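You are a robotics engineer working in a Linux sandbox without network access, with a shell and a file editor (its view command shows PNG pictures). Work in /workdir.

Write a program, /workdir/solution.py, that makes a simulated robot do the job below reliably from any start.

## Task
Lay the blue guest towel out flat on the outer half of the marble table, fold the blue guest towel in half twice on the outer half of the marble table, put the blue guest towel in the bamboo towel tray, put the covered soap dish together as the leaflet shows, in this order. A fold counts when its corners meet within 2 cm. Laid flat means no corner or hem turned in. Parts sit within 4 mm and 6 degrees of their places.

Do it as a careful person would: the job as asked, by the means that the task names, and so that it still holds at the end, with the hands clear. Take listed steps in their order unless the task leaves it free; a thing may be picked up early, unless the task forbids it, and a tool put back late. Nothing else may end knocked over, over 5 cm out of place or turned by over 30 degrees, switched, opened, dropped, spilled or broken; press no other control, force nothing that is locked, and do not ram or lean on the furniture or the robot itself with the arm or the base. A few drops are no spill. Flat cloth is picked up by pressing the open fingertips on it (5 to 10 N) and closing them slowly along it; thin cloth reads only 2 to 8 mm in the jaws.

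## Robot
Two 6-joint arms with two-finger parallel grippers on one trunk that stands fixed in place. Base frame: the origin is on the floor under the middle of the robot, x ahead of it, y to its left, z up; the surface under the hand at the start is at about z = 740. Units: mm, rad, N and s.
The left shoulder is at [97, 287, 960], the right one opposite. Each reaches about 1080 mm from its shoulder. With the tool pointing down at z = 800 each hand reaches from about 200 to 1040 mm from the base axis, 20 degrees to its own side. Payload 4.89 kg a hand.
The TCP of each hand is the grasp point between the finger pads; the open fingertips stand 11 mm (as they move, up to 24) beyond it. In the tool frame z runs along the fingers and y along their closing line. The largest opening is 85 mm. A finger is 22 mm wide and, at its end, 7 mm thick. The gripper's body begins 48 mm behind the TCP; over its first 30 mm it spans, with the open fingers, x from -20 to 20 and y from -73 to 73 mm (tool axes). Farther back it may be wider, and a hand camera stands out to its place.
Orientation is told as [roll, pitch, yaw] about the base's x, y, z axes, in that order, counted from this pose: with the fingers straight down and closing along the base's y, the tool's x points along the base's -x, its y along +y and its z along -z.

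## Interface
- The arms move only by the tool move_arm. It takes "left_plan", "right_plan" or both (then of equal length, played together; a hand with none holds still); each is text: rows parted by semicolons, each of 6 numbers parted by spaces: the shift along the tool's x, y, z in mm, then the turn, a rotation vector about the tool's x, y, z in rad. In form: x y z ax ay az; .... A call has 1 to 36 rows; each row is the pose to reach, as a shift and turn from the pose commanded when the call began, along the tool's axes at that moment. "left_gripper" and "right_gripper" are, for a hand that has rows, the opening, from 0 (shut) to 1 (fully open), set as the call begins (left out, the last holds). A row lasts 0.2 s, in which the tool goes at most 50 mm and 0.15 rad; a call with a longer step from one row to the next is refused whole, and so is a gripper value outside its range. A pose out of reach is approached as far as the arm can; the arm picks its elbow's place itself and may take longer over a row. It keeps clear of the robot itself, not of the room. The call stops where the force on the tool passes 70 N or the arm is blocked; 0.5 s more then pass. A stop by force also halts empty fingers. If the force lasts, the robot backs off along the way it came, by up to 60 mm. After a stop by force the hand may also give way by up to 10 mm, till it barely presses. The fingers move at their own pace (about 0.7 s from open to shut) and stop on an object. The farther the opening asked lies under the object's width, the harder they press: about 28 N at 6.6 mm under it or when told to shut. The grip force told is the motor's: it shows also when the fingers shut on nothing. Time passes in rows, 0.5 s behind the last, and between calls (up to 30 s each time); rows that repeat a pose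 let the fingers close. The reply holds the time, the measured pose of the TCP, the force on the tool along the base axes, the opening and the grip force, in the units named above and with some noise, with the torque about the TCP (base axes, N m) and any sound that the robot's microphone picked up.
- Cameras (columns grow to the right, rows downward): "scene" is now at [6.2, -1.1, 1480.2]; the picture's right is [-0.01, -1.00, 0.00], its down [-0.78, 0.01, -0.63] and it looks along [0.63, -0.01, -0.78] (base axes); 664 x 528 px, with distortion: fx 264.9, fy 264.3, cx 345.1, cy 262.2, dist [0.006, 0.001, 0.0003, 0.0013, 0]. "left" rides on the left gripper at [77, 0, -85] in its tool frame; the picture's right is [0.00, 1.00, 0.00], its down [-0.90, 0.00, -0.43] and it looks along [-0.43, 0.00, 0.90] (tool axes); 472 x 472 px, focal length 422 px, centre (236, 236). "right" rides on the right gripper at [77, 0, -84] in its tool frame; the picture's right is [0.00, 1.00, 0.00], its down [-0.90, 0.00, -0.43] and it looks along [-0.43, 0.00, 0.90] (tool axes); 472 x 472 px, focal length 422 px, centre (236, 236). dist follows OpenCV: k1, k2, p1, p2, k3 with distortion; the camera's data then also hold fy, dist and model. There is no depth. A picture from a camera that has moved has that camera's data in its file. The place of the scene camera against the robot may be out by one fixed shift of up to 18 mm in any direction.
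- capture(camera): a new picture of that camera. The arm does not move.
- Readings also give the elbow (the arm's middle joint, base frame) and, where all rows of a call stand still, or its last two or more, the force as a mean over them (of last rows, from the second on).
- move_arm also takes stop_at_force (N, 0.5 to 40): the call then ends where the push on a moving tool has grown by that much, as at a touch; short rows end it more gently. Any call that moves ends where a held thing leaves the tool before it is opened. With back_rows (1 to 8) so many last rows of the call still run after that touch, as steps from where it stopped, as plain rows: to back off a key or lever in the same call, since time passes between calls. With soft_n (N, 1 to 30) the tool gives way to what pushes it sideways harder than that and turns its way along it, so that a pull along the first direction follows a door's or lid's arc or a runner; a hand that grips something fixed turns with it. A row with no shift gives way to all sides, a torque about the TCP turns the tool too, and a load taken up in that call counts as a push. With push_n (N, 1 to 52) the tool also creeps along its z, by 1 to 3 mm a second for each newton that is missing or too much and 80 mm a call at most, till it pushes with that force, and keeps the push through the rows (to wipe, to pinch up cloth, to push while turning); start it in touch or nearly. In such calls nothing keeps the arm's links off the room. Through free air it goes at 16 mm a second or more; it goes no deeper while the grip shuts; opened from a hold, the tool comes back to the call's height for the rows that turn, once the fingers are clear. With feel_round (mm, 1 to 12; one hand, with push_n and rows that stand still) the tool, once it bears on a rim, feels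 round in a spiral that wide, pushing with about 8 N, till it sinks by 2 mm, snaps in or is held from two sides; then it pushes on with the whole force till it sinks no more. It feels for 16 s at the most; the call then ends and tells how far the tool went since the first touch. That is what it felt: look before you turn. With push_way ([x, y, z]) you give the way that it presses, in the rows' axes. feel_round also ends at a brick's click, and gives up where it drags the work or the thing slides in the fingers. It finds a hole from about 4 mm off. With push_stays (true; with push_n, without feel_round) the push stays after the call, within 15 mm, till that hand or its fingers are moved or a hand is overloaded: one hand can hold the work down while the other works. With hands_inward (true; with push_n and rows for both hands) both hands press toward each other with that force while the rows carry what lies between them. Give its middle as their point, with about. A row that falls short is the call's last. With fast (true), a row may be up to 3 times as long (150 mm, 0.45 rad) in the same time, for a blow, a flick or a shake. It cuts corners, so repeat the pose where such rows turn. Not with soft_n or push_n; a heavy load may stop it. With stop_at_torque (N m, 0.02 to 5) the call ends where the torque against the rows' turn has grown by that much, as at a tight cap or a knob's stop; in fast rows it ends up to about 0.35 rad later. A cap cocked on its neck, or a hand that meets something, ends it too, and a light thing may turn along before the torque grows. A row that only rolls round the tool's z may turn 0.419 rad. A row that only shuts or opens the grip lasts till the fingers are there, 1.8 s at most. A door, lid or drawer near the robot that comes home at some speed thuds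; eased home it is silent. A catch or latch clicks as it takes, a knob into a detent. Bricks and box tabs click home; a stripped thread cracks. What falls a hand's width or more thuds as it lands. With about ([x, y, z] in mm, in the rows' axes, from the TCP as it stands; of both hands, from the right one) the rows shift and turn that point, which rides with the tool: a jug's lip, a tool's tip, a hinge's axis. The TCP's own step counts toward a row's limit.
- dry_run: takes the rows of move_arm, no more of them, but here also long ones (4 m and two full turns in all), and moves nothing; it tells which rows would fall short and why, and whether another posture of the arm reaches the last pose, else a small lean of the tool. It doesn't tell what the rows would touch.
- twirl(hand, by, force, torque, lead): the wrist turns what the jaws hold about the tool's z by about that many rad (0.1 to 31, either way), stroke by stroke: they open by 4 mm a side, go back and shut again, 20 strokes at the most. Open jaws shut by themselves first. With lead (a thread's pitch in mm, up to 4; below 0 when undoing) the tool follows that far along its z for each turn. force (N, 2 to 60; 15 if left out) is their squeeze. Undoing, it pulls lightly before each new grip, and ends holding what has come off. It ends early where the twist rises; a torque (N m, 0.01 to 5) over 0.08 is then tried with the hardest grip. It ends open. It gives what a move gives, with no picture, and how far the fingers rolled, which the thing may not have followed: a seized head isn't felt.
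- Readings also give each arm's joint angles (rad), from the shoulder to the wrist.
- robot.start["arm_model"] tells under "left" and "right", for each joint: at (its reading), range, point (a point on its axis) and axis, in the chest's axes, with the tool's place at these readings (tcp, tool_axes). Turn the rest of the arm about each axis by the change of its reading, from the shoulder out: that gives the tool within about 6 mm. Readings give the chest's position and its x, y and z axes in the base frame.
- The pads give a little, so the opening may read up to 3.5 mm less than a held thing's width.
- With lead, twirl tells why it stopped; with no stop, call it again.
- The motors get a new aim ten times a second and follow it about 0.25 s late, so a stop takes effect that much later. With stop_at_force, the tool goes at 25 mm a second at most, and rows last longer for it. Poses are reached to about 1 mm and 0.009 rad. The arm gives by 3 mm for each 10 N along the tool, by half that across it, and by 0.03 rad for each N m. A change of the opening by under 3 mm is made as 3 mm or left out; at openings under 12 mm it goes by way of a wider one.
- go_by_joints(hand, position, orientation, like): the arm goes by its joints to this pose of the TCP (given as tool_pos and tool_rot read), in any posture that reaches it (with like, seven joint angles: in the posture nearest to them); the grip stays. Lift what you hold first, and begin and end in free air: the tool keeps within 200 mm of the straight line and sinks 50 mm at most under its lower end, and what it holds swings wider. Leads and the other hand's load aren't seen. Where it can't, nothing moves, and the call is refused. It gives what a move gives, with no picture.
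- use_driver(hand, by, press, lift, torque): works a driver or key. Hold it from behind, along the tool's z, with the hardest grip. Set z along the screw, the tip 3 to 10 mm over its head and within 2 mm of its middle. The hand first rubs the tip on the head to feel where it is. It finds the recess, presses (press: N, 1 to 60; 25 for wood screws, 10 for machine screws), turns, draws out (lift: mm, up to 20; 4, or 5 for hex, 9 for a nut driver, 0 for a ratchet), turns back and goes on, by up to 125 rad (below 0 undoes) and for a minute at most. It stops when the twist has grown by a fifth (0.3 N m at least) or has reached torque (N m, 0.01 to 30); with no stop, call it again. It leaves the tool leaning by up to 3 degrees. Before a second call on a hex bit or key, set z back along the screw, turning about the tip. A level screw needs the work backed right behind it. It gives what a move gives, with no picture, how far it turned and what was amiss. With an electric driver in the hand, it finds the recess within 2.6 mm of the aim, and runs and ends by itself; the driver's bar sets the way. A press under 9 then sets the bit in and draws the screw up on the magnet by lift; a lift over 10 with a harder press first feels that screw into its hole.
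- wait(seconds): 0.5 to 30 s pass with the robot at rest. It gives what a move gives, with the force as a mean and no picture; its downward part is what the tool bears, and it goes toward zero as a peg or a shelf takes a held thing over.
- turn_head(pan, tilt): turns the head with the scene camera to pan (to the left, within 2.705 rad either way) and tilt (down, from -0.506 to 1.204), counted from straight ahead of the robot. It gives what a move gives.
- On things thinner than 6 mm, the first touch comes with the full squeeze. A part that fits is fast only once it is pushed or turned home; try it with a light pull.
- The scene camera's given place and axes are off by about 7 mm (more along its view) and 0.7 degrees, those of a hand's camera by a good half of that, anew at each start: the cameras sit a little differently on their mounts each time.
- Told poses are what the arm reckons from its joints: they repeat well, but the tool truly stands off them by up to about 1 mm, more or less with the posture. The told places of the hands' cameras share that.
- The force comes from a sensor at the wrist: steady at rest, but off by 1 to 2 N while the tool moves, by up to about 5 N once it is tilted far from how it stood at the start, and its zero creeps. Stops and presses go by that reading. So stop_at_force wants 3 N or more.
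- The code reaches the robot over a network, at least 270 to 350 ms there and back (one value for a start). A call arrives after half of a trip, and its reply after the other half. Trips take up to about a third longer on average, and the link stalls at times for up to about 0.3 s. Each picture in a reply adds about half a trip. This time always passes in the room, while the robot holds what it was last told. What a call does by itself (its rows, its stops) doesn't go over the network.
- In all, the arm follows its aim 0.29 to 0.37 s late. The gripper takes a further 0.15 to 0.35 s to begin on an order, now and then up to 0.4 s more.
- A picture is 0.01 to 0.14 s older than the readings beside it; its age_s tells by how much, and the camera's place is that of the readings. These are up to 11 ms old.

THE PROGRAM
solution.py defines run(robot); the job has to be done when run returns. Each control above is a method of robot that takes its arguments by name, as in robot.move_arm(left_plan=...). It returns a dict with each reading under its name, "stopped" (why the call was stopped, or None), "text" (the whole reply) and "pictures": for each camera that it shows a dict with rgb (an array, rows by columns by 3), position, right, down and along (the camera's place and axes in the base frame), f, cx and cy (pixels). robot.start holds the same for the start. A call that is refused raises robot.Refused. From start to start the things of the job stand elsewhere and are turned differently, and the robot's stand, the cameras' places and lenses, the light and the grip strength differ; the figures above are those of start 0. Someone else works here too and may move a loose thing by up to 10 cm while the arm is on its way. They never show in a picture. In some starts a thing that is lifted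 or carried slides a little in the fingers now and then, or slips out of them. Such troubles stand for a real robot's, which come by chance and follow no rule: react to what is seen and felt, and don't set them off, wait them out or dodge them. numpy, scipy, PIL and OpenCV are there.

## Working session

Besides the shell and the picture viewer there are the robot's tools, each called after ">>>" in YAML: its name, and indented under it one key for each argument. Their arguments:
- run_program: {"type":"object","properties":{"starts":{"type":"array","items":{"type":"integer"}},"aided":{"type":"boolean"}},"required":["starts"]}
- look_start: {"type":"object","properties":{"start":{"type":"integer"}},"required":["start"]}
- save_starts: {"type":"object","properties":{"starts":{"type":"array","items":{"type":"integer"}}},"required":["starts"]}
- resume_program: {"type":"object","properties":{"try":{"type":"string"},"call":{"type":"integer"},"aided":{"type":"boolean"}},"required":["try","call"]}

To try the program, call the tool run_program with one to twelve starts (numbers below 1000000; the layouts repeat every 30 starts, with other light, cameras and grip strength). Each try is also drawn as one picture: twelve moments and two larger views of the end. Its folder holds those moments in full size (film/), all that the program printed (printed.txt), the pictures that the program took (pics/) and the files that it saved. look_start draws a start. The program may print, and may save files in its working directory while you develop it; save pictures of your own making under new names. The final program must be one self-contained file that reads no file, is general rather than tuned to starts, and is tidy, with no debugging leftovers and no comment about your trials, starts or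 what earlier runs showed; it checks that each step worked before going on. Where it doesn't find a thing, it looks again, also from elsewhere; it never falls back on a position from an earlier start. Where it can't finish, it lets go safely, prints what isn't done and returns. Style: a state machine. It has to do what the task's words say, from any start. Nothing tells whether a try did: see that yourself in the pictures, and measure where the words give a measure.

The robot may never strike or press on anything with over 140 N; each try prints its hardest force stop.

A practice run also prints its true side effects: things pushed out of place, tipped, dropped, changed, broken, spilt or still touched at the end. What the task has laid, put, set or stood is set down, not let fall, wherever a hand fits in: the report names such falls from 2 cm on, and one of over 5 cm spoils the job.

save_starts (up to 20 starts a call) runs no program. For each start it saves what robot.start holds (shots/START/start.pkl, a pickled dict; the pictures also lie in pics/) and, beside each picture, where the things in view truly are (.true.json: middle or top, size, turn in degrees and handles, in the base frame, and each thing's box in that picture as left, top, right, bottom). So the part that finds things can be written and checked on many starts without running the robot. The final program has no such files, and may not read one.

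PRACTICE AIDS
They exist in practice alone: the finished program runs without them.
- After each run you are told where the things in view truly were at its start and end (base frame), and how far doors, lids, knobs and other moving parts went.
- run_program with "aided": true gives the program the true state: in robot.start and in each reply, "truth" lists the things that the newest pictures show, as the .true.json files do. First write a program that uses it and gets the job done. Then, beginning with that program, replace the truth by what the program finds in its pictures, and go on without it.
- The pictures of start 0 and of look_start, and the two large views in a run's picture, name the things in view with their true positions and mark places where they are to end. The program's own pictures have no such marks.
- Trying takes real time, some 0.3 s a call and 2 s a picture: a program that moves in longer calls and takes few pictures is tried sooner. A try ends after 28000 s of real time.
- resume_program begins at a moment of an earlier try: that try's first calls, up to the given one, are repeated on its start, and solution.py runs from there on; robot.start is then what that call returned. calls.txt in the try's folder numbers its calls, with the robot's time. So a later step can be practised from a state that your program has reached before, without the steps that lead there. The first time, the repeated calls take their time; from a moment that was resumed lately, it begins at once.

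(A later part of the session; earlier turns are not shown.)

```bash
cd /workdir; cat src/e_arms.py; cat src/a_geometry.py
```

```text
# ---------------------------------------------------------------- the arms

OPEN = 85.0
SIDE = {'left': 1, 'right': -1}
PAN_AXIS = {'left': np.array([60.0, 420.0, 960.0]), 'right': np.array([60.0, -420.0, 960.0])}

Leg = namedtuple('Leg', 'poses step', defaults=[45.0])


class Interrupted(Exception):
    """A motion ended before its goal."""


def shifted(pose, shift):
    return Pose(pose.place + shift, pose.axes)


def lean(axes, way, angle):
    """The tool's axes with the wrist leaned toward a level direction."""
    return turn(angle * np.cross(UP, way)) @ axes


def reaching(hand, tips, axes, opening=0.0):
    """Pose with the fingertips at a point and the wrist leaned toward the shoulder as far as the reach demands."""
    out = tips - PAN_AXIS[hand]
    radius = np.sqrt(max(out[:2] @ out[:2] - 134.0 ** 2, 1.0))
    length = 242 + fingertip(opening)
    angles = np.arange(0, 1.15, 0.01)
    sines, cosines = np.sin(angles), np.cos(angles)
    near = np.hypot(radius - length * sines - 100 * cosines, out[2] + length * cosines - 100 * sines) < 790
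    axes = lean(axes, -unit(at(out, 0)), angles[near.argmax()] if near.any() else angles[-1])
    return Pose(tips - axes[:, 2] * fingertip(opening), axes)


def arm_bearing(hand, place):
    """The yaw of the tool at this place when the wrist is in the middle of its range."""
    out = at(place - PAN_AXIS[hand], 0)
    return heading(out) + SIDE[hand] * np.arcsin(134.0 / max(distance(out, 0), 134.0))


def unwound_yaw(hand, pose):
    """The tool's yaw, counted so that it changes smoothly over the wrist's range."""
    bearing = arm_bearing(hand, pose.place)
    return bearing + wrap(heading(-pose.axes[:, 0]) - bearing)


def closing_along(way, near):
    """Axes of a downward tool that closes along a level direction, with its yaw near the given one."""
    return downward(near + wrap(heading(way) - np.pi / 2 - near, np.pi))


class Arms:
    """Moves the hands by poses in the base frame and takes their cameras' pictures."""

    def __init__(self, robot):
        self.robot = robot
        self.readings = dict(robot.start)
        self.aim = {hand: self.tool(hand) for hand in HANDS}
        self.calibration = {hand: UNCALIBRATED for hand in HANDS}

    def tool(self, hand):
        roll, pitch, yaw = self.readings[hand + '_tool_rot']
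        return Pose(np.array(self.readings[hand + '_tool_pos'], float), downward(yaw, pitch, roll))

    def opening(self, hand):
        return self.readings[hand + '_width']

    def fingertips(self, hand):
        return to_base(self.tool(hand), UP * fingertip(self.opening(hand)))

    def support(self, hand):
        """The force with which the hand bears on what is under it."""
        return self.readings[hand + '_ft_force'][2]

    def look(self, hand):
        """A picture from the hand at rest. It also tells the tool's pose better than the readings do."""
        picture = self.robot.capture(camera=hand)['pictures'][hand]
        if self.opening(hand) > OPEN - 1 and self.calibration[hand].share < 0.95:
            self.calibration[hand] = max(self.calibration[hand], calibrate(picture), key=lambda found: found.share)
        view = View(picture, self.calibration[hand], self.opening(hand))
        self.aim[hand] = view.tool
        return view

    def look_from(self, poses):
        """Pictures from the given poses, with the fingers open."""
        self.move(Leg(poses), grip={hand: OPEN for hand in poses}, hold=1)
        for _ in range(2):
            if min(self.opening(hand) for hand in poses) < OPEN - 1:
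                self.stay(poses, 2)
        return [self.look(hand) for hand in poses]

    def play(self, paths, grip=None, **options):
        """One call of the robot. Returns why it ended early, if it did."""
        for hand, path in paths.items():
            aim = self.aim[hand]
            rows = [np.r_[to_own(aim, pose.place), turn_between(aim.axes, pose.axes)] for pose in path]
            options[hand + '_plan'] = '; '.join(' '.join('%.4f' % value for value in row) for row in rows)
        for hand, opening in (grip or {}).items():
            options[hand + '_gripper'] = opening / OPEN
        reply = self.robot.move_arm(**options)
        self.readings.update(reply)
        stop, pushing = reply['stopped'], 'push_n' in options
        for hand, path in paths.items():
            tool = self.tool(hand)
            if distance(tool.place, path[-1].place) > 10 or distance(turn_between(tool.axes, path[-1].axes), 0) > 0.1:
                stop = stop or (None if pushing else 'the %s hand fell short' % hand)
        for hand, path in paths.items():
            self.aim[hand] = self.tool(hand) if stop or pushing else path[-1]
        return stop

    def stay(self, hands, rows=1, opening=None, **options):
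        grip = None if opening is None else {hand: opening for hand in hands}
        return self.play({hand: [self.aim[hand]] * rows for hand in hands}, grip, **options)

    def rows(self, legs):
        """The legs cut into rows short enough for the robot. The wrists turn the way round that their range allows."""
        now = {hand: self.aim[hand] for leg in legs for hand in leg.poses}
        paths = {hand: [] for hand in now}
        for leg in legs:
            goal = {**now, **leg.poses}
            ways = {}
            for hand, start in now.items():
                spin = unwound_yaw(hand, goal[hand]) - unwound_yaw(hand, start)
                ways[hand] = (goal[hand].place - start.place, spin,
                              turn_between(turn(spin * UP) @ start.axes, goal[hand].axes))
            count = 1 + int(max(max(distance(shift, 0) / leg.step, (abs(spin) + distance(tilt, 0)) / 0.145)
                                for shift, spin, tilt in ways.values()) - 1e-3)
            for hand, (shift, spin, tilt) in ways.items():
                place, axes = now[hand]
                paths[hand] += [Pose(place + share * shift, turn(share * spin * UP) @ axes @ turn(share * tilt))
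                                for share in np.arange(1, count + 1) / count]
            now = goal
        return paths

    def move(self, *legs, grip=None, hold=0):
        paths = {hand: path + path[-1:] * hold for hand, path in self.rows(legs).items()}
        for first in range(0, max(map(len, paths.values())), 36):
            stop = self.play({hand: path[first:first + 36] for hand, path in paths.items()}, grip)
            if stop:
                raise Interrupted(stop)

    def feel(self, leg, force):
        """Move till the force grows by so much. Returns whether it did."""
        stop = self.play({hand: path[:36] for hand, path in self.rows([leg]).items()}, stop_at_force=force)
        if stop and 'force' not in stop and 'push' not in stop:
            raise Interrupted(stop)
        return bool(stop)

    def rise(self, hands, z):
        """Lift the hands that are lower than z straight up to it."""
        poses = {hand: shifted(self.aim[hand], UP * (z - self.aim[hand].place[2]))
                 for hand in hands if self.aim[hand].place[2] < z - 1}
        if poses:
            self.move(Leg(poses))

    def pinch(self, poses, opening):
        """Press the open fingertips on cloth and shut them along it. Returns whether all hands hold some."""
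        above = {hand: shifted(pose, 60 * UP) for hand, pose in poses.items()}
        self.move(Leg(above), Leg(poses, 30), grip={hand: opening for hand in poses})
        for _ in range(4):
            self.stay(poses, 3, push_n=7)
            if min(self.support(hand) for hand in poses) > 3:
                break
        self.stay(poses, 2, opening=0, push_n=7)
        if min(self.opening(hand) for hand in poses) > 1.2:
            return True
        self.release(poses, opening)
        return False

    def release(self, hands, opening, back=45.0, aside=0.0):
        """Open the fingers and draw them back along their length."""
        self.stay(hands, opening=opening)
        self.move(Leg({hand: shifted(self.aim[hand], aside - back * self.aim[hand].axes[:, 2]) for hand in hands}, 15))


def dragging(ends, axes, way, length, run, floor, last, step):
    """Legs that lay hanging cloth down: its hem is drawn along the floor for run, then the rest is paid out.

    ends and axes give each hand's last fingertip place and orientation, last its height over the floor.
    """
    stations = ((-run, length + 40, 45), (-run, length + 12, 30), (15 - run, length - 15, 15),
                (0.12 * length, length - 30, step), (0.44 * length, 0.68 * length, step),
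                (0.72 * length, 0.33 * length, step), (length - 30, last + 16, step), (length, last, 12))
    return [Leg({hand: reaching(hand, at(end + way * (along - length), floor + max(height, last)), axes[hand])
                 for hand, end in ends.items()}, pace) for along, height, pace in stations]
"""Lay out, fold and stow the guest towel, then put the covered soap dish together.

The job runs as a state machine (class Job). Every state looks first, acts, and
leaves it to a fresh look to decide what comes next. All seeing is done with the
two hand cameras, whose mounts are calibrated on the outline of the open fingers.
Lengths are in mm, angles in rad, forces in N, places in the base frame.
"""
from collections import namedtuple

import cv2
import numpy as np
from scipy.ndimage import map_coordinates
from scipy.spatial.transform import Rotation

HANDS = ('left', 'right')
AHEAD, LEFT, UP = np.eye(3)
TABLE_Z = 740.0

Pose = namedtuple('Pose', 'place axes')


class Trouble(Exception):
    """The job cannot be carried on."""


# ---------------------------------------------------------------- geometry

def unit(vector):
    vector = np.asarray(vector, float)
    return vector / max(np.linalg.norm(vector), 1e-9)


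def distance(a, b):
    return float(np.linalg.norm(np.asarray(a) - b))


def at(point, z):
    """The point moved to the height z."""
    return np.array([point[0], point[1], z], float)


def wrap(angle, period=2 * np.pi):
    return (angle + period / 2) % period - period / 2


def turn(vector):
    return Rotation.from_rotvec(vector).as_matrix()


def turn_between(a, b):
    """Rotation vector, in the axes a, that leads from a to b."""
    return Rotation.from_matrix(a.T @ b).as_rotvec()


def heading(vector):
    return float(np.arctan2(vector[1], vector[0]))


def tilt_of(pose):
    return float(np.arccos(np.clip(pose.axes[2, 2], -1, 1)))


def level(point, yaw=0.0):
    """Pose of a thing that stands upright."""
    return Pose(np.asarray(point, float), turn(yaw * UP))


def to_base(pose, points):
    return pose.place + np.asarray(points, float) @ pose.axes.T


def to_own(pose, points):
    return (np.asarray(points, float) - pose.place) @ pose.axes


def compose(outer, inner):
    return Pose(to_base(outer, inner.place), outer.axes @ inner.axes)


def inverse(pose):
    return Pose(-pose.place @ pose.axes, pose.axes.T)


def downward(yaw=0.0, pitch=0.0, roll=0.0):
    """Axes of a tool that points down, turned as the robot tells orientations."""
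    return Rotation.from_euler('xyz', [roll, pitch, yaw]).as_matrix() @ np.diag([-1.0, 1.0, -1.0])


def fingertip(opening):
    """How far the fingertips stand beyond the TCP."""
    return float(np.interp(opening, [0, 30, 50, 60, 70, 85], [24, 23.5, 21, 19, 16, 11]))


def prism(length, width, radius, bottom, top, shift=(0, 0)):
    """Vertices of an upright prism with rounded corners."""
    angles = np.radians(np.arange(7.5, 360, 15))
    ring = np.c_[np.cos(angles), np.sin(angles)]
    ring = np.sign(ring) * [length / 2 - radius, width / 2 - radius] + radius * ring + shift
    return np.vstack([np.c_[ring, np.full(len(ring), z)] for z in (bottom, top)])


def rounded_block(length, width, radius, bottom, top, bevel):
    """Vertices of a prism whose upper and lower edges are rounded as well."""
    layers = []
    for angle in (0, np.pi / 6, np.pi / 3, np.pi / 2):
        inset, rise = bevel * (1 - np.cos(angle)), bevel * (1 - np.sin(angle))
        layers.append(prism(length - 2 * inset, width - 2 * inset, max(radius - inset, 0.1),
                            bottom + rise, top - rise))
    return np.vstack(layers)
```

```bash
cd /workdir; sed -n 296,338p src/f_job.py; cat dev/carry.py dev/x3.py dev/hook.py dev/ids.py dev/x1.py
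```

```text
                                                     downward(heading(-SIDE[hand] * along))) for hand in HANDS})
        return {hand: find_cloth([view], places[hand], z, (420, 320), 1.0) for hand, view in zip(HANDS, views)}

    def sight_target(self, hand, flap, way, z):
        """From the hand that holds a flap: the corner that it is to meet, and how far the fold is from that."""
        cloth = find_cloth([self.arms.look(hand)], flap.target - 100 * way, z, (480, 480), 1.0)
        corner, flaw = cloth.corner(way, flap.outward, flap.target) if cloth else (None, np.inf)
        if flaw > 25 or distance(corner[:2], flap.target[:2]) > 35:
            return None, None
        border = cloth.outline[abs((corner - cloth.outline) @ flap.outward - 10) < 25]
        return corner, ((corner - border) @ way).max()

    def fold_over(self, fold, way, flaps, z):
        """Take the towel by the corners of one hem and lay them on the corners across the fold.

        How much cloth the fingers have taken in shows on the way, from where the fold forms.
        """
        arms = self.arms
        axes = {hand: closing_along(way, heading(-flap.outward)) for hand, flap in flaps.items()}
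        grips = {hand: at(flap.corner + (fold.bite - fold.opening / 2) * way - fold.inset * flap.outward, z + 2)
                 for hand, flap in flaps.items()}
        poses = {hand: reaching(hand, grips[hand], axes[hand], fold.opening) for hand in flaps}
        arms.move(Leg({hand: shifted(pose, 120 * UP) for hand, pose in poses.items()}), grip={hand: fold.opening for hand in flaps})
        if not arms.pinch(poses, fold.opening):
            return False
        held = {hand: fold.held for hand in flaps}
        flaps = {hand: flap._replace(target=grips[hand] + (fold.length - fold.held) * way + flap.outward * (
            (flap.target - grips[hand]) @ flap.outward)) for hand, flap in flaps.items()}

        def stations(*rows):
            legs = []
            for ahead, height, tilt, step in rows:
                poses = {}
                for hand, flap in flaps.items():
                    free = fold.length / 2 - held[hand]
                    end = flap.target - held[hand] * way + (fold.aside[hand] - fold.inset) * flap.outward
                    place = grips[hand] + (end - grips[hand]) * ahead / 2
                    poses[hand] = reaching(hand, at(place, TABLE_Z + max(height * free, fold.height)), lean(axes[hand], -way, tilt))
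                legs.append(Leg(poses, step))
            return legs

        arms.move(*stations((0.1, 0.25, 0, 12), (0.45, 0.6, 0, 24), (0.95, 0.9, 0.1, 24), (1.35, 0.83, 0.22, 20)), hold=1)
        for hand, flap in flaps.items():
# carry experiments
CV={ # edge, side, lean, w, gap, push, steps, laylean, low
 'hemM':('hem',75,.12,60,8,10,1,0,0),'hemK':('hem',30,.12,60,8,10,1,0,0),'hemD':('hem',50,.12,76,8,10,1,.6,0),'hemS':('hem',50,.3,56,8,8,3,.6,0),
 'crS':('crease',75,.15,40,8,10,1,.3,0),'crL':('crease',60,.6,60,4,7,4,.6,0),'crX':('crease',60,.9,66,-8,6,4,.8,0),'crXlow':('crease',60,.9,66,-8,6,4,.8,1),'crlow':('crease',60,.2,56,6,10,2,.2,1),
 'ham':('both',50,.15,60,8,10,1,.15,1),'open2':('open2',24,.12,56,8,10,1,0,0),'open1':('open1',70,.12,56,8,10,1,0,0)}
def truth(job,hands=('right',)):
    for h in hands: job.arms.look(h)
def carry(job,name,intray):
    arms=job.arms; edge,side,th,w,gap,push,steps,laylean,low=CV[name]; cl=job.cloth
    along=cl.lengthwise(); front=np.cross(UP,along); hem,cr=cl.end(along),cl.end(-along); L=distance(hem.middle,cr.middle); W=hem.width
    say('CARRY',name,intray,'L %.0f W %.0f'%(L,W))
    mid=(hem.middle+cr.middle)/2; off=(W/2-side)*front
    G={'hem':{'right':(hem.middle+off,along,0)},'crease':{'right':(cr.middle+off,-along,0)},
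       'both':{'left':(hem.middle+off,along,0),'right':(cr.middle+off*0,-along,0)},
       'open2':{h:(mid+W/2*front+SIDE[h]*(L/2-side)*along,front,-SIDE[h]*np.pi/2) for h in HANDS},
       'open1':{'right':(mid+W/2*front+(L/2-side)*along,front,np.pi/2)}}[edge]
    hs=list(G); length=W if edge.startswith('open') else L
    poses={h:reaching(h,at(p+o*(gap-w/2*np.cos(th)),TABLE_Z+(16 if th<.4 else 9)+w/2*np.sin(th)),lean(closing_along(o,y),o,th),w) for h,(p,o,y) in G.items()}
    if th>.8: poses={h:shifted(poses[h],22*G[h][1]) for h in hs}
    arms.move(Leg({h:shifted(poses[h],130*UP) for h in hs}),Leg({h:shifted(poses[h],40*UP) for h in hs}),Leg(poses,20),grip={h:w for h in hs})
    opt=dict(push_n=push)
    if th>.4: opt['push_way']=[float(v) for v in -arms.aim['right'].axes[2]]
    for _ in range(4):
        arms.stay(hs,3,**opt)
        if min(arms.support(h) for h in hs)>.5*push: break
    if th>.8: arms.play({h:[shifted(arms.aim[h],-k*6*G[h][1]) for k in range(1,6)] for h in hs},**opt); truth(job,hs)
    for k in range(1,steps): arms.stay(hs,4,opening=w-(w-16)*k/steps,**opt)
    arms.stay(hs,2,opening=0,**opt); say('    C pinched',[arms.opening(h) for h in hs]); truth(job,hs); result('pinched')
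    if min(arms.opening(h) for h in hs)<1.2: arms.release(hs,w); job.look_at_stack(mid,TABLE_Z); return
    A=dict(arms.aim); floor=TRAY_FLOOR if intray else TABLE_Z; dest=job.tray.place if intray else mid
    tips={h:arms.fingertips(h) for h in hs}; o=G['right'][1]
    if low:
        c=(tips['left']+tips['right'])/2 if edge=='both' else tips['right']-o*(L/2-25); d=at(dest-c,0); up=62 if edge=='both' else 36
        if th>.8: d=d-18*o
        arms.move(Leg({h:shifted(A[h],up*UP+(0 if edge=='both' else 15*o)) for h in hs},12)); truth(job,hs)
        arms.move(Leg({h:shifted(A[h],d+up*UP) for h in hs},20),Leg({h:shifted(A[h],d+(floor-TABLE_Z+(14 if th>.8 else 5))*UP) for h in hs},10)); truth(job,hs)
    else:
        hang=length-.6*(w-gap)+(12 if edge=='crease' else 0); ax={h:closing_along(o,G[h][2]) for h in hs}
        c=mid+o*(length/2)
        ends={h:at(dest+(G[h][0]-c)+o*(hang-length/2),0) for h in hs}
        legs=dragging(ends,ax,o,hang,55,floor,12 if laylean<.4 else 18,20)
        for k,f in((4,.3),(5,.7),(6,1),(7,1)): legs[k]=Leg({h:reaching(h,to_base(p,UP*24),lean(ax[h],o,laylean*f)) for h,p in legs[k].poses.items()},legs[k].step)
        arms.move(Leg({h:shifted(A[h],50*UP) for h in hs},18),Leg({h:reaching(h,tips[h]-50*o+(hang+45)*UP,ax[h]) for h in hs},30),legs[0],hold=3); truth(job,hs); result('hanging')
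        arms.move(*legs[1:]); truth(job,hs)
    result('laid'); arms.release(hs,48)
    if 'left' in hs: job.park('left')
    job.look_at_stack(dest,floor); result('C '+name)
VAR={0:('hemM','crlow'),12:('hemK','crXlow'),4:('hemD','ham'),1:('hemS','crS'),3:('crS','open2'),13:('crL','hemK'),2:('crX','hemM'),7:('open2','crlow'),
     18:('open1','ham'),24:('hemK','hemD'),16:('ham','crL'),27:('crS','hemS')}
def SETUP(job,robot):
    job.id=which(robot); job.var=VAR[job.id]; say('start',job.id,job.var)
def ROUTE(job,name,out):
    if name=='fold_across' and out==job.check_stack:
        job.arms.robot.state='exp'; say('STACK at call',job.arms.robot.n); mid=job.cloth.middle
        carry(job,job.var[0],False)
        goal=job.tray_home if job.tray_home.place[1]<mid[1]-300 else shifted(job.tray_home,LEFT*(mid[1]-300-job.tray_home.place[1]))
        job.slide_tray(goal); job.arms.rise(HANDS,900)
        carry(job,job.var[1],True); return None
    if name in('fold_lengthwise','check_strip') and out==job.inspect_towel and job.tries['lay the towel out flat']>3: return None
    if name=='inspect_towel' and job.tries['lay the towel out flat']>4 and out!=job.fold_lengthwise: return None
    if name=='recover' and job.tries['move freely']>1: return None
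    return out


# ---- development hook (not part of the final program)
import builtins, pickle, time, traceback
_log=open('log.txt','w'); LOG=[]; TRUTH={}
np.set_printoptions(precision=1,suppress=True,linewidth=220)
def say(*a): builtins.print(*a,file=_log,flush=True)
def print(*a): say('!!',*a); builtins.print(*a)
class Spy:
    def __init__(s,robot): s.r=robot; s.start=robot.start; s.last=dict(robot.start); s.state=''; s.n=0; s.job=None
    def __getattr__(s,k): return getattr(s.r,k)
    def move_arm(s,**a):
        o=s.r.move_arm(**a); s.last.update(o); s.n+=1
        hs=[h for h in HANDS if h+'_plan' in a]
        say('  %3d %5.1f'%(s.n,o['t']),'%2d'%(a[hs[0]+'_plan'].count(';')+1),' | '.join('%s %s F%s w%.1f'%(h[0],np.array(o[h+'_tool_pos']),np.round(o[h+'_ft_force']).astype(int),o[h+'_width']) for h in hs),
            ' '.join(k for k in a if not k.startswith(HANDS)),(o['stopped'] or '')[:110])
        return o
    def capture(s,camera):
        o=s.r.capture(camera=camera); s.n+=1
        LOG.append(dict(tag=s.state,cam=camera,pic=o['pictures'][camera],truth=o.get('truth'),width=s.last.get(camera+'_width'),n=s.n,t=s.last['t']))
        for t in o.get('truth') or []:
            if t['name']=='blue guest towel':
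                C=np.array(t['own_corners']).astype(int)
                if TRUTH.get('C')!=C.tolist(): say('      towel',C.tolist(),t['lies_open'])
                TRUTH['C']=C.tolist()
        return o
def spread(C): return max(distance(a[:2],b[:2]) for a in C for b in C)
def result(tag):
    C=np.array(TRUTH['C'])
    if tag=='flat':
        m=C.mean(0); k=lambda a,b:int(np.argmax((C-m)@(a,b,0))); TRUTH['k']=[k(-1,1),k(1,1),k(1,-1),k(-1,-1)]; return
    C=C[TRUTH['k']]
    if tag=='F1': say('RESULT F1 left',C[1]-C[0],'right',C[2]-C[3],'base',C[0],C[3])
    else: say('RESULT',tag,C[1]-C[0],C[2]-C[0],C[3]-C[0],'base',C[0],'spread %.0f'%spread(C))
Job.note=lambda self,*a: say('    NOTE',*[round(x,1) if isinstance(x,float) else x for x in a])
def _wrap(name):
    f=getattr(Job,name)
    def g(self):
        self.arms.robot.state=name; say(name,'(call %d)'%self.arms.robot.n)
        if name=='fold_lengthwise': result('flat')
        out=f(self)
        if name=='find_surroundings': say('    front %.0f limit %.0f'%(self.front,self.limit))
        if name=='inspect_towel':
            K,fl=self.cloth.corners(); say('    whole',self.cloth.whole,'area %.3f flaw %.1f'%(self.cloth.area/448/298,fl),np.linalg.norm(K-np.roll(K,-1,0),axis=1) if fl<999 else '',self.tips and [(t.place,round(t.clutter,2)) for t in self.tips.values()])
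        if name=='check_strip': result('F1')
        if name=='fold_across': result('F2')
        if name in('fold_across','stow') and self.cloth: say('    stack %.1f %.1f'%(self.cloth.length,self.cloth.width),self.cloth.whole)
        return ROUTE(self,name,out)
    g.__name__=name; setattr(Job,name,g)
for _n in 'survey find_surroundings make_room return_tray inspect_towel lay_out shake_out fold_lengthwise check_strip fold_across check_stack stow check_tray find_dish fetch_part look_for_part place_part check_part recover finish'.split():
    if hasattr(Job,_n): _wrap(_n)
_fit=Shape.fit
def _fit2(self,views,start,slack,*a):
    p,q=_fit(self,views,start,slack,*a); import sys
    who=sys._getframe(1).f_code.co_name
    if who in('examine','place_part','check_part','find_dish','slide_tray'):
        nm=[k for k in('TRAY','DISH','GRID','SOAP','COVER') if globals()[k] is self][0]
        say('    fit',nm,self.middle(p),'yaw %.1f tilt %.1f q %.2f'%(np.degrees(heading(p.axes[:,0])),np.degrees(tilt_of(p)),q),'d',to_own(start,self.middle(p))-self.size*UP/2)
        LOG[-1].setdefault('fits',[]).append((nm,tuple(start),tuple(p),q,len(views)))
    return p,q
Shape.fit=_fit2
def ROUTE(job,name,out): return out
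def SETUP(job,robot): pass
def run(robot):
    t0=time.time(); spy=Spy(robot); job=Job(spy); SETUP(job,robot)
    try: job.run()
    except Exception: say(traceback.format_exc()); builtins.print(traceback.format_exc()[-600:])
    finally: pickle.dump(LOG,open('log.pkl','wb')); say('wall %.0f'%(time.time()-t0))
IDS=[(0, [611.0, -11.0]), (1, [704.0, 136.0]), (2, [543.0, 25.0]), (3, [493.0, 239.0]), (4, [607.0, 2.0]), (5, [536.0, 144.0]), (6, [628.0, 132.0]), (7, [593.0, 151.0]), (8, [642.0, 87.0]), (9, [691.0, 61.0]), (10, [487.0, 90.0]), (11, [548.0, 130.0]), (12, [613.0, 166.0]), (13, [639.0, 171.0]), (14, [635.0, 183.0]), (15, [738.0, 155.0]), (16, [625.0, 141.0]), (17, [702.0, 62.0]), (18, [575.0, 110.0]), (19, [695.0, 121.0]), (20, [640.0, 104.0]), (21, [614.0, 179.0]), (22, [599.0, 114.0]), (23, [726.0, 19.0]), (24, [494.0, 95.0]), (25, [716.0, 62.0]), (26, [506.0, 39.0]), (27, [580.0, 203.0]), (28, [654.0, 180.0]), (29, [704.0, -4.0])]
def which(robot):
    c=[t for t in robot.start['truth'] if t['name']=='blue guest towel'][0]['centre']
    return min(IDS,key=lambda r:distance(r[1],c[:2]))[0]
def SETUP(job,robot):
    job.id=which(robot); say('start',job.id)
    job.dish_only=job.id in (5,8,11,21,26,29)
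def ROUTE(job,name,out):
    if job.dish_only and name=='find_surroundings': job.done=4; return job.find_dish
    if not job.dish_only and name=='return_tray' and out==job.find_dish: return job.finish
    if name=='inspect_towel' and job.tries['lay the towel out flat']>4 and out!=job.fold_lengthwise: return job.finish
    if job.arms.readings['t']>200: return None
    return out
```

```bash
cd /workdir; cat src/b_pictures.py src/c_things.py
```

```text
# ---------------------------------------------------------------- pictures

CAMERA = Pose(np.array([77.0, 0.0, -84.8]),
              turn(np.radians(-25.5) * LEFT) @ np.array([[0.0, -1, 0], [1, 0, 0], [0, 0, 1]]))
EXACT_MOUNT = Pose(np.zeros(3), np.eye(3))

Calibration = namedtuple('Calibration', 'mount gains share')
UNCALIBRATED = Calibration(EXACT_MOUNT, np.ones(3), 0.0)


def viewpoint(target, away, axes):
    """Pose of a tool with these axes whose camera has the target in the part of the picture clear of the fingers."""
    sight = axes @ CAMERA.axes @ unit([0, -0.17, 1])
    return Pose(target - away * sight - axes @ CAMERA.place, axes)


def brightness(rgb):
    return rgb.mean(-1)


def darkness(rgb):
    return -rgb.mean(-1)


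def blueness(rgb):
    red, green, blue = np.moveaxis(rgb, -1, 0)
    return 200 * (0.5 * (green + blue) - red) / (brightness(rgb) + 40)


def lilacness(rgb):
    red, green, blue = np.moveaxis(rgb, -1, 0)
    return 200 * np.maximum(np.minimum(0.5 * (red + blue), 1.25 * red) - green, 0) / (brightness(rgb) + 40)


def woodiness(rgb):
    red, _, blue = np.moveaxis(rgb, -1, 0)
    return 200 * np.maximum(red - blue, 0) / (brightness(rgb) + 40)


class View:
    """A hand camera's picture, with its colours and the camera's place corrected."""

    def __init__(self, picture, calibration=UNCALIBRATED, opening=85.0):
        axes = np.array([picture[key] for key in ('right', 'down', 'along')], float).T
        told = Pose(np.array(picture['position'], float), Rotation.from_matrix(axes).as_matrix())
        self.tool = compose(told, inverse(CAMERA))
        self.camera = compose(told, calibration.mount)
        self.focal = picture['f']
        self.centre = np.array([picture['cx'], picture['cy']]) - 0.5
        balanced = np.minimum(picture['rgb'] * calibration.gains, 255).astype(np.float32)
        self.rgb = cv2.GaussianBlur(balanced, (0, 0), 0.7)
        self.channels = {}
        self.free = np.zeros(self.rgb.shape[:2], np.uint8)
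        self.free[2:-2, 2:-2] = 1
        for side in (-1, 1):
            self.hide(self.tool, prism(25, 10, 1, -48, fingertip(opening) + 1.5, (0, side * (opening / 2 + 3.2))))
            self.hide(self.tool, prism(26, 30, 1, -48, fingertip(opening) - 10, (0, side * (opening / 2 + 18))))

    def hide(self, pose, vertices):
        """Mark the pixels that a convex body covers as not to be used."""
        pixels = np.rint(self.project(to_base(pose, vertices))).astype(np.int32)
        cv2.fillConvexPoly(self.free, cv2.convexHull(pixels), 0)

    def project(self, points):
        own = to_own(self.camera, points)
        return self.centre + self.focal * own[..., :2] / np.maximum(own[..., 2:], 1.0)

    def locate(self, pixels, z):
        """Where the rays through the pixels meet the height z."""
        pixels = (np.asarray(pixels, float) - self.centre) / self.focal
        rays = np.concatenate([pixels, np.ones_like(pixels[..., :1])], -1) @ self.camera.axes.T
        return self.camera.place + rays * (z - self.camera.place[2]) / rays[..., 2:]

    def sees(self, pixels):
        return map_coordinates(self.free, np.moveaxis(pixels[..., ::-1], -1, 0), order=0) > 0

    def sample(self, channel, pixels):
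        if channel not in self.channels:
            self.channels[channel] = channel(self.rgb)
        return map_coordinates(self.channels[channel], np.moveaxis(pixels[..., ::-1], -1, 0),
                               order=1, mode='nearest')

    def find_edges(self, channel, pixels, normals, reach, either_way=False):
        """Offsets along the normals to where the channel drops most, and the size of that drop."""
        steps = np.arange(-reach - 1.5, reach + 1.6, 0.5)
        profile = self.sample(channel, pixels[:, None] + normals[:, None] * steps[:, None])
        drop, steps = profile[:, :-4] - profile[:, 4:], steps[2:-2]
        if either_way:
            drop = abs(drop)
        best = 1 + (drop * np.exp(-0.5 * (steps / reach) ** 2))[:, 1:-1].argmax(1)
        before, peak, after = (drop[np.arange(len(drop)), best + k] for k in (-1, 0, 1))
        shift = np.clip((before - after) / np.minimum(2 * (before - 2 * peak + after), -1e-6), -1, 1)
        return steps[best] + 0.5 * shift, peak


class Chart:
    """The pictures of a level plane, put together as seen from straight above."""

    def __init__(self, views, middle, size, z, cell=2.0):
        self.cell = cell
        self.corner = at(np.asarray(middle[:2]) - np.asarray(size) / 2, z)
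        counts = (np.asarray(size) / cell).astype(int) + 1
        self.points = self.place(np.moveaxis(np.indices(counts), 0, -1))
        self.rgb = np.zeros(self.points.shape, np.float32)
        nearest = np.full(counts, np.inf)
        for view in views:
            pixels = view.project(self.points).astype(np.float32)
            away = np.linalg.norm(self.points - view.camera.place, axis=-1)
            use = (cv2.remap(view.free, pixels, None, cv2.INTER_NEAREST) > 0) & (away < nearest)
            self.rgb[use] = cv2.remap(view.rgb, pixels, None, cv2.INTER_LINEAR)[use]
            nearest[use] = away[use]
        self.seen = np.isfinite(nearest)

    def place(self, cells):
        cells = np.asarray(cells, float) * self.cell
        return self.corner + np.concatenate([cells, np.zeros_like(cells[..., :1])], -1)

    def read(self, layer, points):
        cells = (np.asarray(points)[..., :2] - self.corner[:2]) / self.cell
        return map_coordinates(layer.astype(np.float32), np.moveaxis(cells, -1, 0), order=1)

    def blobs(self, mask, least, most=np.inf, bridge=0.0, speck=4.0):
        """Masks of the connected patches with an area in the given range, largest first."""
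        mask = (mask & self.seen).astype(np.uint8)
        for operation, span in ((cv2.MORPH_OPEN, speck), (cv2.MORPH_CLOSE, bridge)):
            width = 2 * int(span / self.cell / 2) + 1
            mask = cv2.morphologyEx(mask, operation, cv2.getStructuringElement(cv2.MORPH_ELLIPSE, (width, width)))
        _, labels, stats, _ = cv2.connectedComponentsWithStats(mask)
        areas = stats[:, cv2.CC_STAT_AREA] * self.cell ** 2
        return [labels == k for k in np.argsort(-areas) if k and least <= areas[k] <= most]

    def rectangles(self, channel, size, contrast, count=1, yaws=np.radians(np.arange(0, 180, 7.5))):
        """Poses of the rectangles of this size whose four sides stand out best in a channel."""
        inner = cv2.erode(self.seen.astype(np.uint8), np.ones((5, 5)))
        slopes = [slope * inner for slope in np.gradient(cv2.GaussianBlur(channel(self.rgb), (0, 0), 1.0))]
        slopes = [cv2.GaussianBlur(slope / (np.hypot(*slopes) + contrast / 4), (0, 0), 0.8) for slope in slopes]
        rows, columns = self.seen.shape
        border = int(max(size[:2]) / self.cell)
        slopes = np.pad(np.array(slopes, np.float32), ((0, 0), (border, border), (border, border)))
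        best, best_yaw = np.zeros((rows, columns), np.float32), np.zeros((rows, columns))
        for yaw in yaws:
            axes, sides = turn(yaw * UP)[:2, :2].T, []
            for axis in (0, 1):
                outward = np.tensordot(axes[axis].astype(np.float32), slopes, 1)
                line = np.outer(np.linspace(-0.38, 0.38, 10), axes[1 - axis] * size[1 - axis])
                for sign in (-1, 1):
                    cells = border + np.rint((line + sign * axes[axis] * size[axis] / 2) / self.cell).astype(int)
                    sides.append(-sign / len(line) * sum(outward[i:i + rows, j:j + columns] for i, j in cells))
            score = 0.6 * np.mean(sides, 0) + 0.4 * np.min(sides, 0)
            best_yaw[score > best] = yaw
            best = np.maximum(best, score)
        found = []
        while len(found) < count and best.max() > 0.15:
            cell = np.unravel_index(best.argmax(), best.shape)
            found.append(level(self.points[cell], best_yaw[cell]))
            best[np.linalg.norm(self.points - self.points[cell], axis=-1) < 0.8 * size[1]] = 0
        return found

    def box(self, mask):
        """Pose, length and width of the smallest rectangle round a patch."""
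        middle, sides, angle = cv2.minAreaRect(self.points[mask][:, :2].astype(np.float32))
        yaw = np.radians(angle + (90 if sides[1] > sides[0] else 0))
        return level(at(middle, self.corner[2]), yaw), max(sides), min(sides)


def settle(pose, start, slack, pivot, terms, scale):
    """Robust least squares step that brings a body's points onto edges found in pictures.

    Each term holds a function from the pose to pixels, the edge pixels, their normals and
    weights. slack is how far the pose is expected to lie from start, along and about its own axes.
    """
    def moved(step):
        axes = pose.axes @ turn(step[3:])
        return Pose(to_base(pose, pivot + step[:3]) - axes @ pivot, axes)

    def misses(trial):
        return np.concatenate([((draw(trial) - edges) * normals).sum(1) for draw, edges, normals, _ in terms])

    weights = np.concatenate([term[3] for term in terms])
    stiffness = 1 / np.square(slack)
    now = misses(pose)
    slopes = np.array([(misses(moved(step)) - now) / step.sum() for step in np.diag([0.1] * 3 + [0.001] * 3)]).T
    drift = np.r_[to_own(start, to_base(pose, pivot)) - pivot, turn_between(start.axes, pose.axes)]
    step = np.zeros(6)
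    for _ in range(6):
        trusted = slopes.T * weights / (1 + ((now + slopes @ step) / scale) ** 2)
        step = -np.linalg.solve(trusted @ slopes + np.diag(stiffness), trusted @ now + stiffness * drift)
    return moved(step), abs(now + slopes @ step)


def finger_outline():
    """Points on the outline of the open fingers and a point inside for each, in the camera's axes."""
    points, ahead, inside = [], [], []
    for side in (-1, 1):
        for start, end, count in (((10.2, 44.1, 8.85), (10.2, 47.4, 8.85), 8),
                                  ((4, 42.6, 11.36), (-5, 42.6, 11.36), 12),
                                  ((-11, 42.6, 3), (-11, 42.6, -18), 24),
                                  ((11, 48.95, 4), (11, 48.95, 1), 5)):
            line = np.linspace(start, end, count) * [1, side, 1]
            points.append(line)
            ahead.append(line + unit(line[-1] - line[0]))
            inside.append(np.tile([0, 46 * side, -5], (count, 1)))
    return [to_own(CAMERA, np.vstack(group)) for group in (points, ahead, inside)]


def calibrate(picture):
    """A hand camera's mount error and white balance, both taken from its open grey fingers."""
    view = View(picture)
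    points, ahead, inside = finger_outline()

    def draw(mount, own=points):
        own = to_own(mount, own)
        return view.centre + view.focal * own[..., :2] / own[..., 2:]

    pixels = draw(EXACT_MOUNT)
    normals = (draw(EXACT_MOUNT, ahead) - pixels)[:, ::-1] * [1, -1]
    normals *= np.sign(((pixels - draw(EXACT_MOUNT, inside)) * normals).sum(1))[:, None]
    normals /= np.linalg.norm(normals, axis=1)[:, None]

    shifts = np.mgrid[-7:7.1:0.5, -7:7.1:0.5, -14:14.1:1.0].reshape(3, -1).T
    trials = draw(EXACT_MOUNT, points[::3] - shifts[:, None])
    within, without = (view.sample(brightness, trials + side * 2 * normals[::3]) for side in (-1, 1))
    score = np.clip(np.log((without + 20) / (within + 20)), -0.5, 0.8).sum(1)
    mount = Pose(shifts[score.argmax()], np.eye(3))
    for reach in (4, 3, 2):
        pixels = draw(mount)
        offsets, strength = view.find_edges(darkness, pixels, normals, reach)
        usable = (strength > 10) & (pixels < len(view.rgb) - 3).all(1) & (pixels > 2).all(1)
        term = (draw, pixels + normals * offsets[:, None], normals, 4.0 * usable)
        mount, miss = settle(mount, EXACT_MOUNT, [2.1, 2.1, 4.5, 0.005, 0.005, 0.005], np.zeros(3), [term], reach / 4)
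    pads = to_own(CAMERA, [(x, y, z) for x in range(-6, 7) for y in (-42.6, 42.6) for z in range(-15, 4)])
    columns, rows = np.clip(np.rint(draw(mount, pads)).astype(int), 0, len(view.rgb) - 1).T
    grey = np.median(view.rgb[rows, columns], 0) + 1
    return Calibration(mount, grey.max() / grey, float(np.mean(usable & (miss < 0.4))))


class Shape:
    """A rigid thing, as convex pieces that each stand out in one colour channel."""

    def __init__(self, size, *pieces):
        self.size = np.array(size, float)
        self.pieces = pieces
        self.vertices = np.vstack([piece[0] for piece in pieces])

    def middle(self, pose):
        return to_base(pose, self.size * UP / 2)

    def outline(self, view, pose, spacing=3.0):
        """For each piece: points of its outline in the thing's axes, their pixels and outward normals."""
        for vertices, channel, contrast in self.pieces:
            pixels = view.project(to_base(pose, vertices))
            ring = cv2.convexHull(pixels.astype(np.float32), returnPoints=False)[:, 0]
            ring = np.r_[ring, ring[0]]
            sides = np.diff(pixels[ring], axis=0)
            lengths = np.linalg.norm(sides, axis=1) + 1e-9
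            run = np.r_[0, np.cumsum(lengths)]
            stations = np.linspace(0, run[-1], int(np.clip(run[-1] / spacing, 12, 200)), endpoint=False)
            side = np.searchsorted(run, stations, 'right') - 1
            points = np.array([np.interp(stations, run, column) for column in vertices[ring].T]).T
            normals = sides[side, ::-1] * [1, -1] / lengths[side, None]
            yield points, view.project(to_base(pose, points)), normals, channel, contrast

    def fit(self, views, start, slack, reaches=(6, 4, 2, 1.5)):
        """The pose near start that fits the pictures best, and the share of the outline found there.

        The outline is sought within each of the reaches (mm) in turn.
        """
        pose = start
        for reach in reaches:
            terms, sharp, owners, visible = [], [], [], []
            for index, view in enumerate(views):
                zoom = view.focal / distance(view.camera.place, pose.place)
                for points, pixels, normals, channel, contrast in self.outline(view, pose):
                    offsets, strength = view.find_edges(channel, pixels, normals, max(reach * zoom, 2.0), contrast < 0)
                    edges = pixels + normals * offsets[:, None]
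                    seen = view.sees(edges + 2 * normals) & view.sees(edges - 2 * normals)
                    weights = seen * np.clip(strength / abs(contrast) - 0.5, 0, 1)
                    terms.append((lambda trial, view=view, points=points: view.project(to_base(trial, points)),
                                  edges, normals, weights))
                    sharp.append(weights > 0.3)
                    visible.append(seen)
                    owners.append(np.full(len(points), index))
            pose, miss = settle(pose, start, slack, self.size * UP / 2, terms, max(reach * zoom / 3, 0.8))
        found = np.concatenate(sharp) & (miss < 1.5)
        owners, visible = np.concatenate(owners), np.concatenate(visible)
        shares = [found[owners == k].sum() / max(visible[owners == k].sum(), 0.4 * np.sum(owners == k))
                  for k in range(len(views))]
        return pose, float(min(shares))


# ---------------------------------------------------------------- rigid things

BOARD_TOP = TABLE_Z + 8
TRAY_FLOOR = TABLE_Z + 6

STANDING = (10, 10, 0.1, 0.001, 0.001, 0.1)
LYING = (10, 10, 5, 0.15, 0.15, 0.2)

TRAY = Shape((300, 220, 26), (prism(300, 220, 15, 0, 26), woodiness, 15))
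BOARD = Shape((340, 190, 8), (prism(340, 190, 12, 0, 8), darkness, 8))
DISH = Shape((130, 86, 20), (np.vstack([prism(130.2, 86, 14, 0, 5.7), prism(111, 67, 7, 6, 19.5)]), brightness, 8))
GRID = Shape((100, 56, 22), *[(prism(99.6, 8.1, 0.5, 14.5, 22, (0, side)), woodiness, 15)
                              for side in (-24, -8, 8, 24)])
SOAP = Shape((46, 34, 22), (rounded_block(46, 34, 5.8, 0, 22, 4.6), lilacness, 15))
KNOB = Shape((22, 22, 78), (rounded_block(22, 22, 11, 68, 78, 2), blueness, 25))
COVER = Shape((123, 79, 78), KNOB.pieces[0], (rounded_block(122.7, 79.6, 13.4, 0, 53.5, 4.8), brightness, -5))


def find_front_edge(views):
    """x of the table's front edge, where the picture turns from dark floor to bright marble."""
    middle = np.mean([view.tool.place for view in views], 0)
    chart = Chart(views, middle, (900, 900), TABLE_Z)
    light = np.log(brightness(chart.rgb) + 20)
    rise = np.where(chart.seen[4:] & chart.seen[:-4], np.clip(light[4:] - light[:-4], -0.8, 0.8), 0)
    score = cv2.GaussianBlur(rise.sum(1) * chart.cell, (1, 5), 0).ravel()
    if score.max() < 120:
        return None
    return float(chart.points[np.argmax(score > 0.6 * score.max()) + 4, 0, 0])


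def table_chart(views, front, middle_y, width, z, cell=2.0):
    """Chart of the table's outer half, leaving out the floor that shows before its edge."""
    chart = Chart(views, (front + 200, middle_y), (460, width), z, cell)
    camera = views[0].camera.place
    hidden_by_edge = camera[0] + (front - camera[0]) * (camera[2] - z) / (camera[2] - TABLE_Z)
    chart.seen &= chart.points[..., 0] > hidden_by_edge + 3
    return chart


def find_tray(views, front):
    chart = table_chart(views, front, views[0].tool.place[1], 1100, TABLE_Z + 22, 4.0)
    for guess in chart.rectangles(woodiness, TRAY.size, 40, 2, np.radians(np.arange(50, 131, 4))):
        start = Pose(at(guess.place, TABLE_Z), guess.axes)
        pose, share = TRAY.fit(views, start, STANDING, (15, 8, 4, 2))
        if share > 0.6:
            return pose
    return None


def find_board(views, front):
    chart = table_chart(views, front, views[0].tool.place[1], 900, BOARD_TOP, 3.0)
    for guess in chart.rectangles(darkness, BOARD.size, 20, 3, np.radians(np.arange(-20, 21, 2.5))):
        start = Pose(at(guess.place, TABLE_Z), guess.axes)
        pose, share = BOARD.fit(views, start, STANDING, (8, 4, 2))
        if share > 0.35:
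            return pose
    return None


def fit_any_yaw(shape, views, start):
    trials = [Pose(start.place, turn(yaw * UP) @ start.axes) for yaw in np.radians(np.arange(0, 180, 10))]
    return max((shape.fit(views, trial, LYING, (7, 4, 2)) for trial in trials), key=lambda fit: fit[1])


def spot(shape, views, front, board):
    """Rough poses of the things of one shape on and about the board, the clearest first."""
    mark, channel, height, contrast = {DISH: (DISH, brightness, 5, 15), GRID: (GRID, woodiness, 16, 40),
                                       SOAP: (SOAP, lilacness, 14, 25), COVER: (KNOB, blueness, 72, 40)}[shape]
    chart = table_chart(views, front, board.place[1], 560, BOARD_TOP + height)
    found = []
    for guess in chart.rectangles(channel, mark.size, contrast, 4):
        start = Pose(at(guess.place, BOARD_TOP), guess.axes)
        pose, share = mark.fit(views, start, (10, 10, 2, 0.03, 0.03, 0.2))
        if share > 0.5:
            found.append(fit_any_yaw(shape, views, pose) if shape is COVER else (pose, share))
    return [pose for pose, share in sorted(found, key=lambda fit: -fit[1]) if share > 0.4]
```

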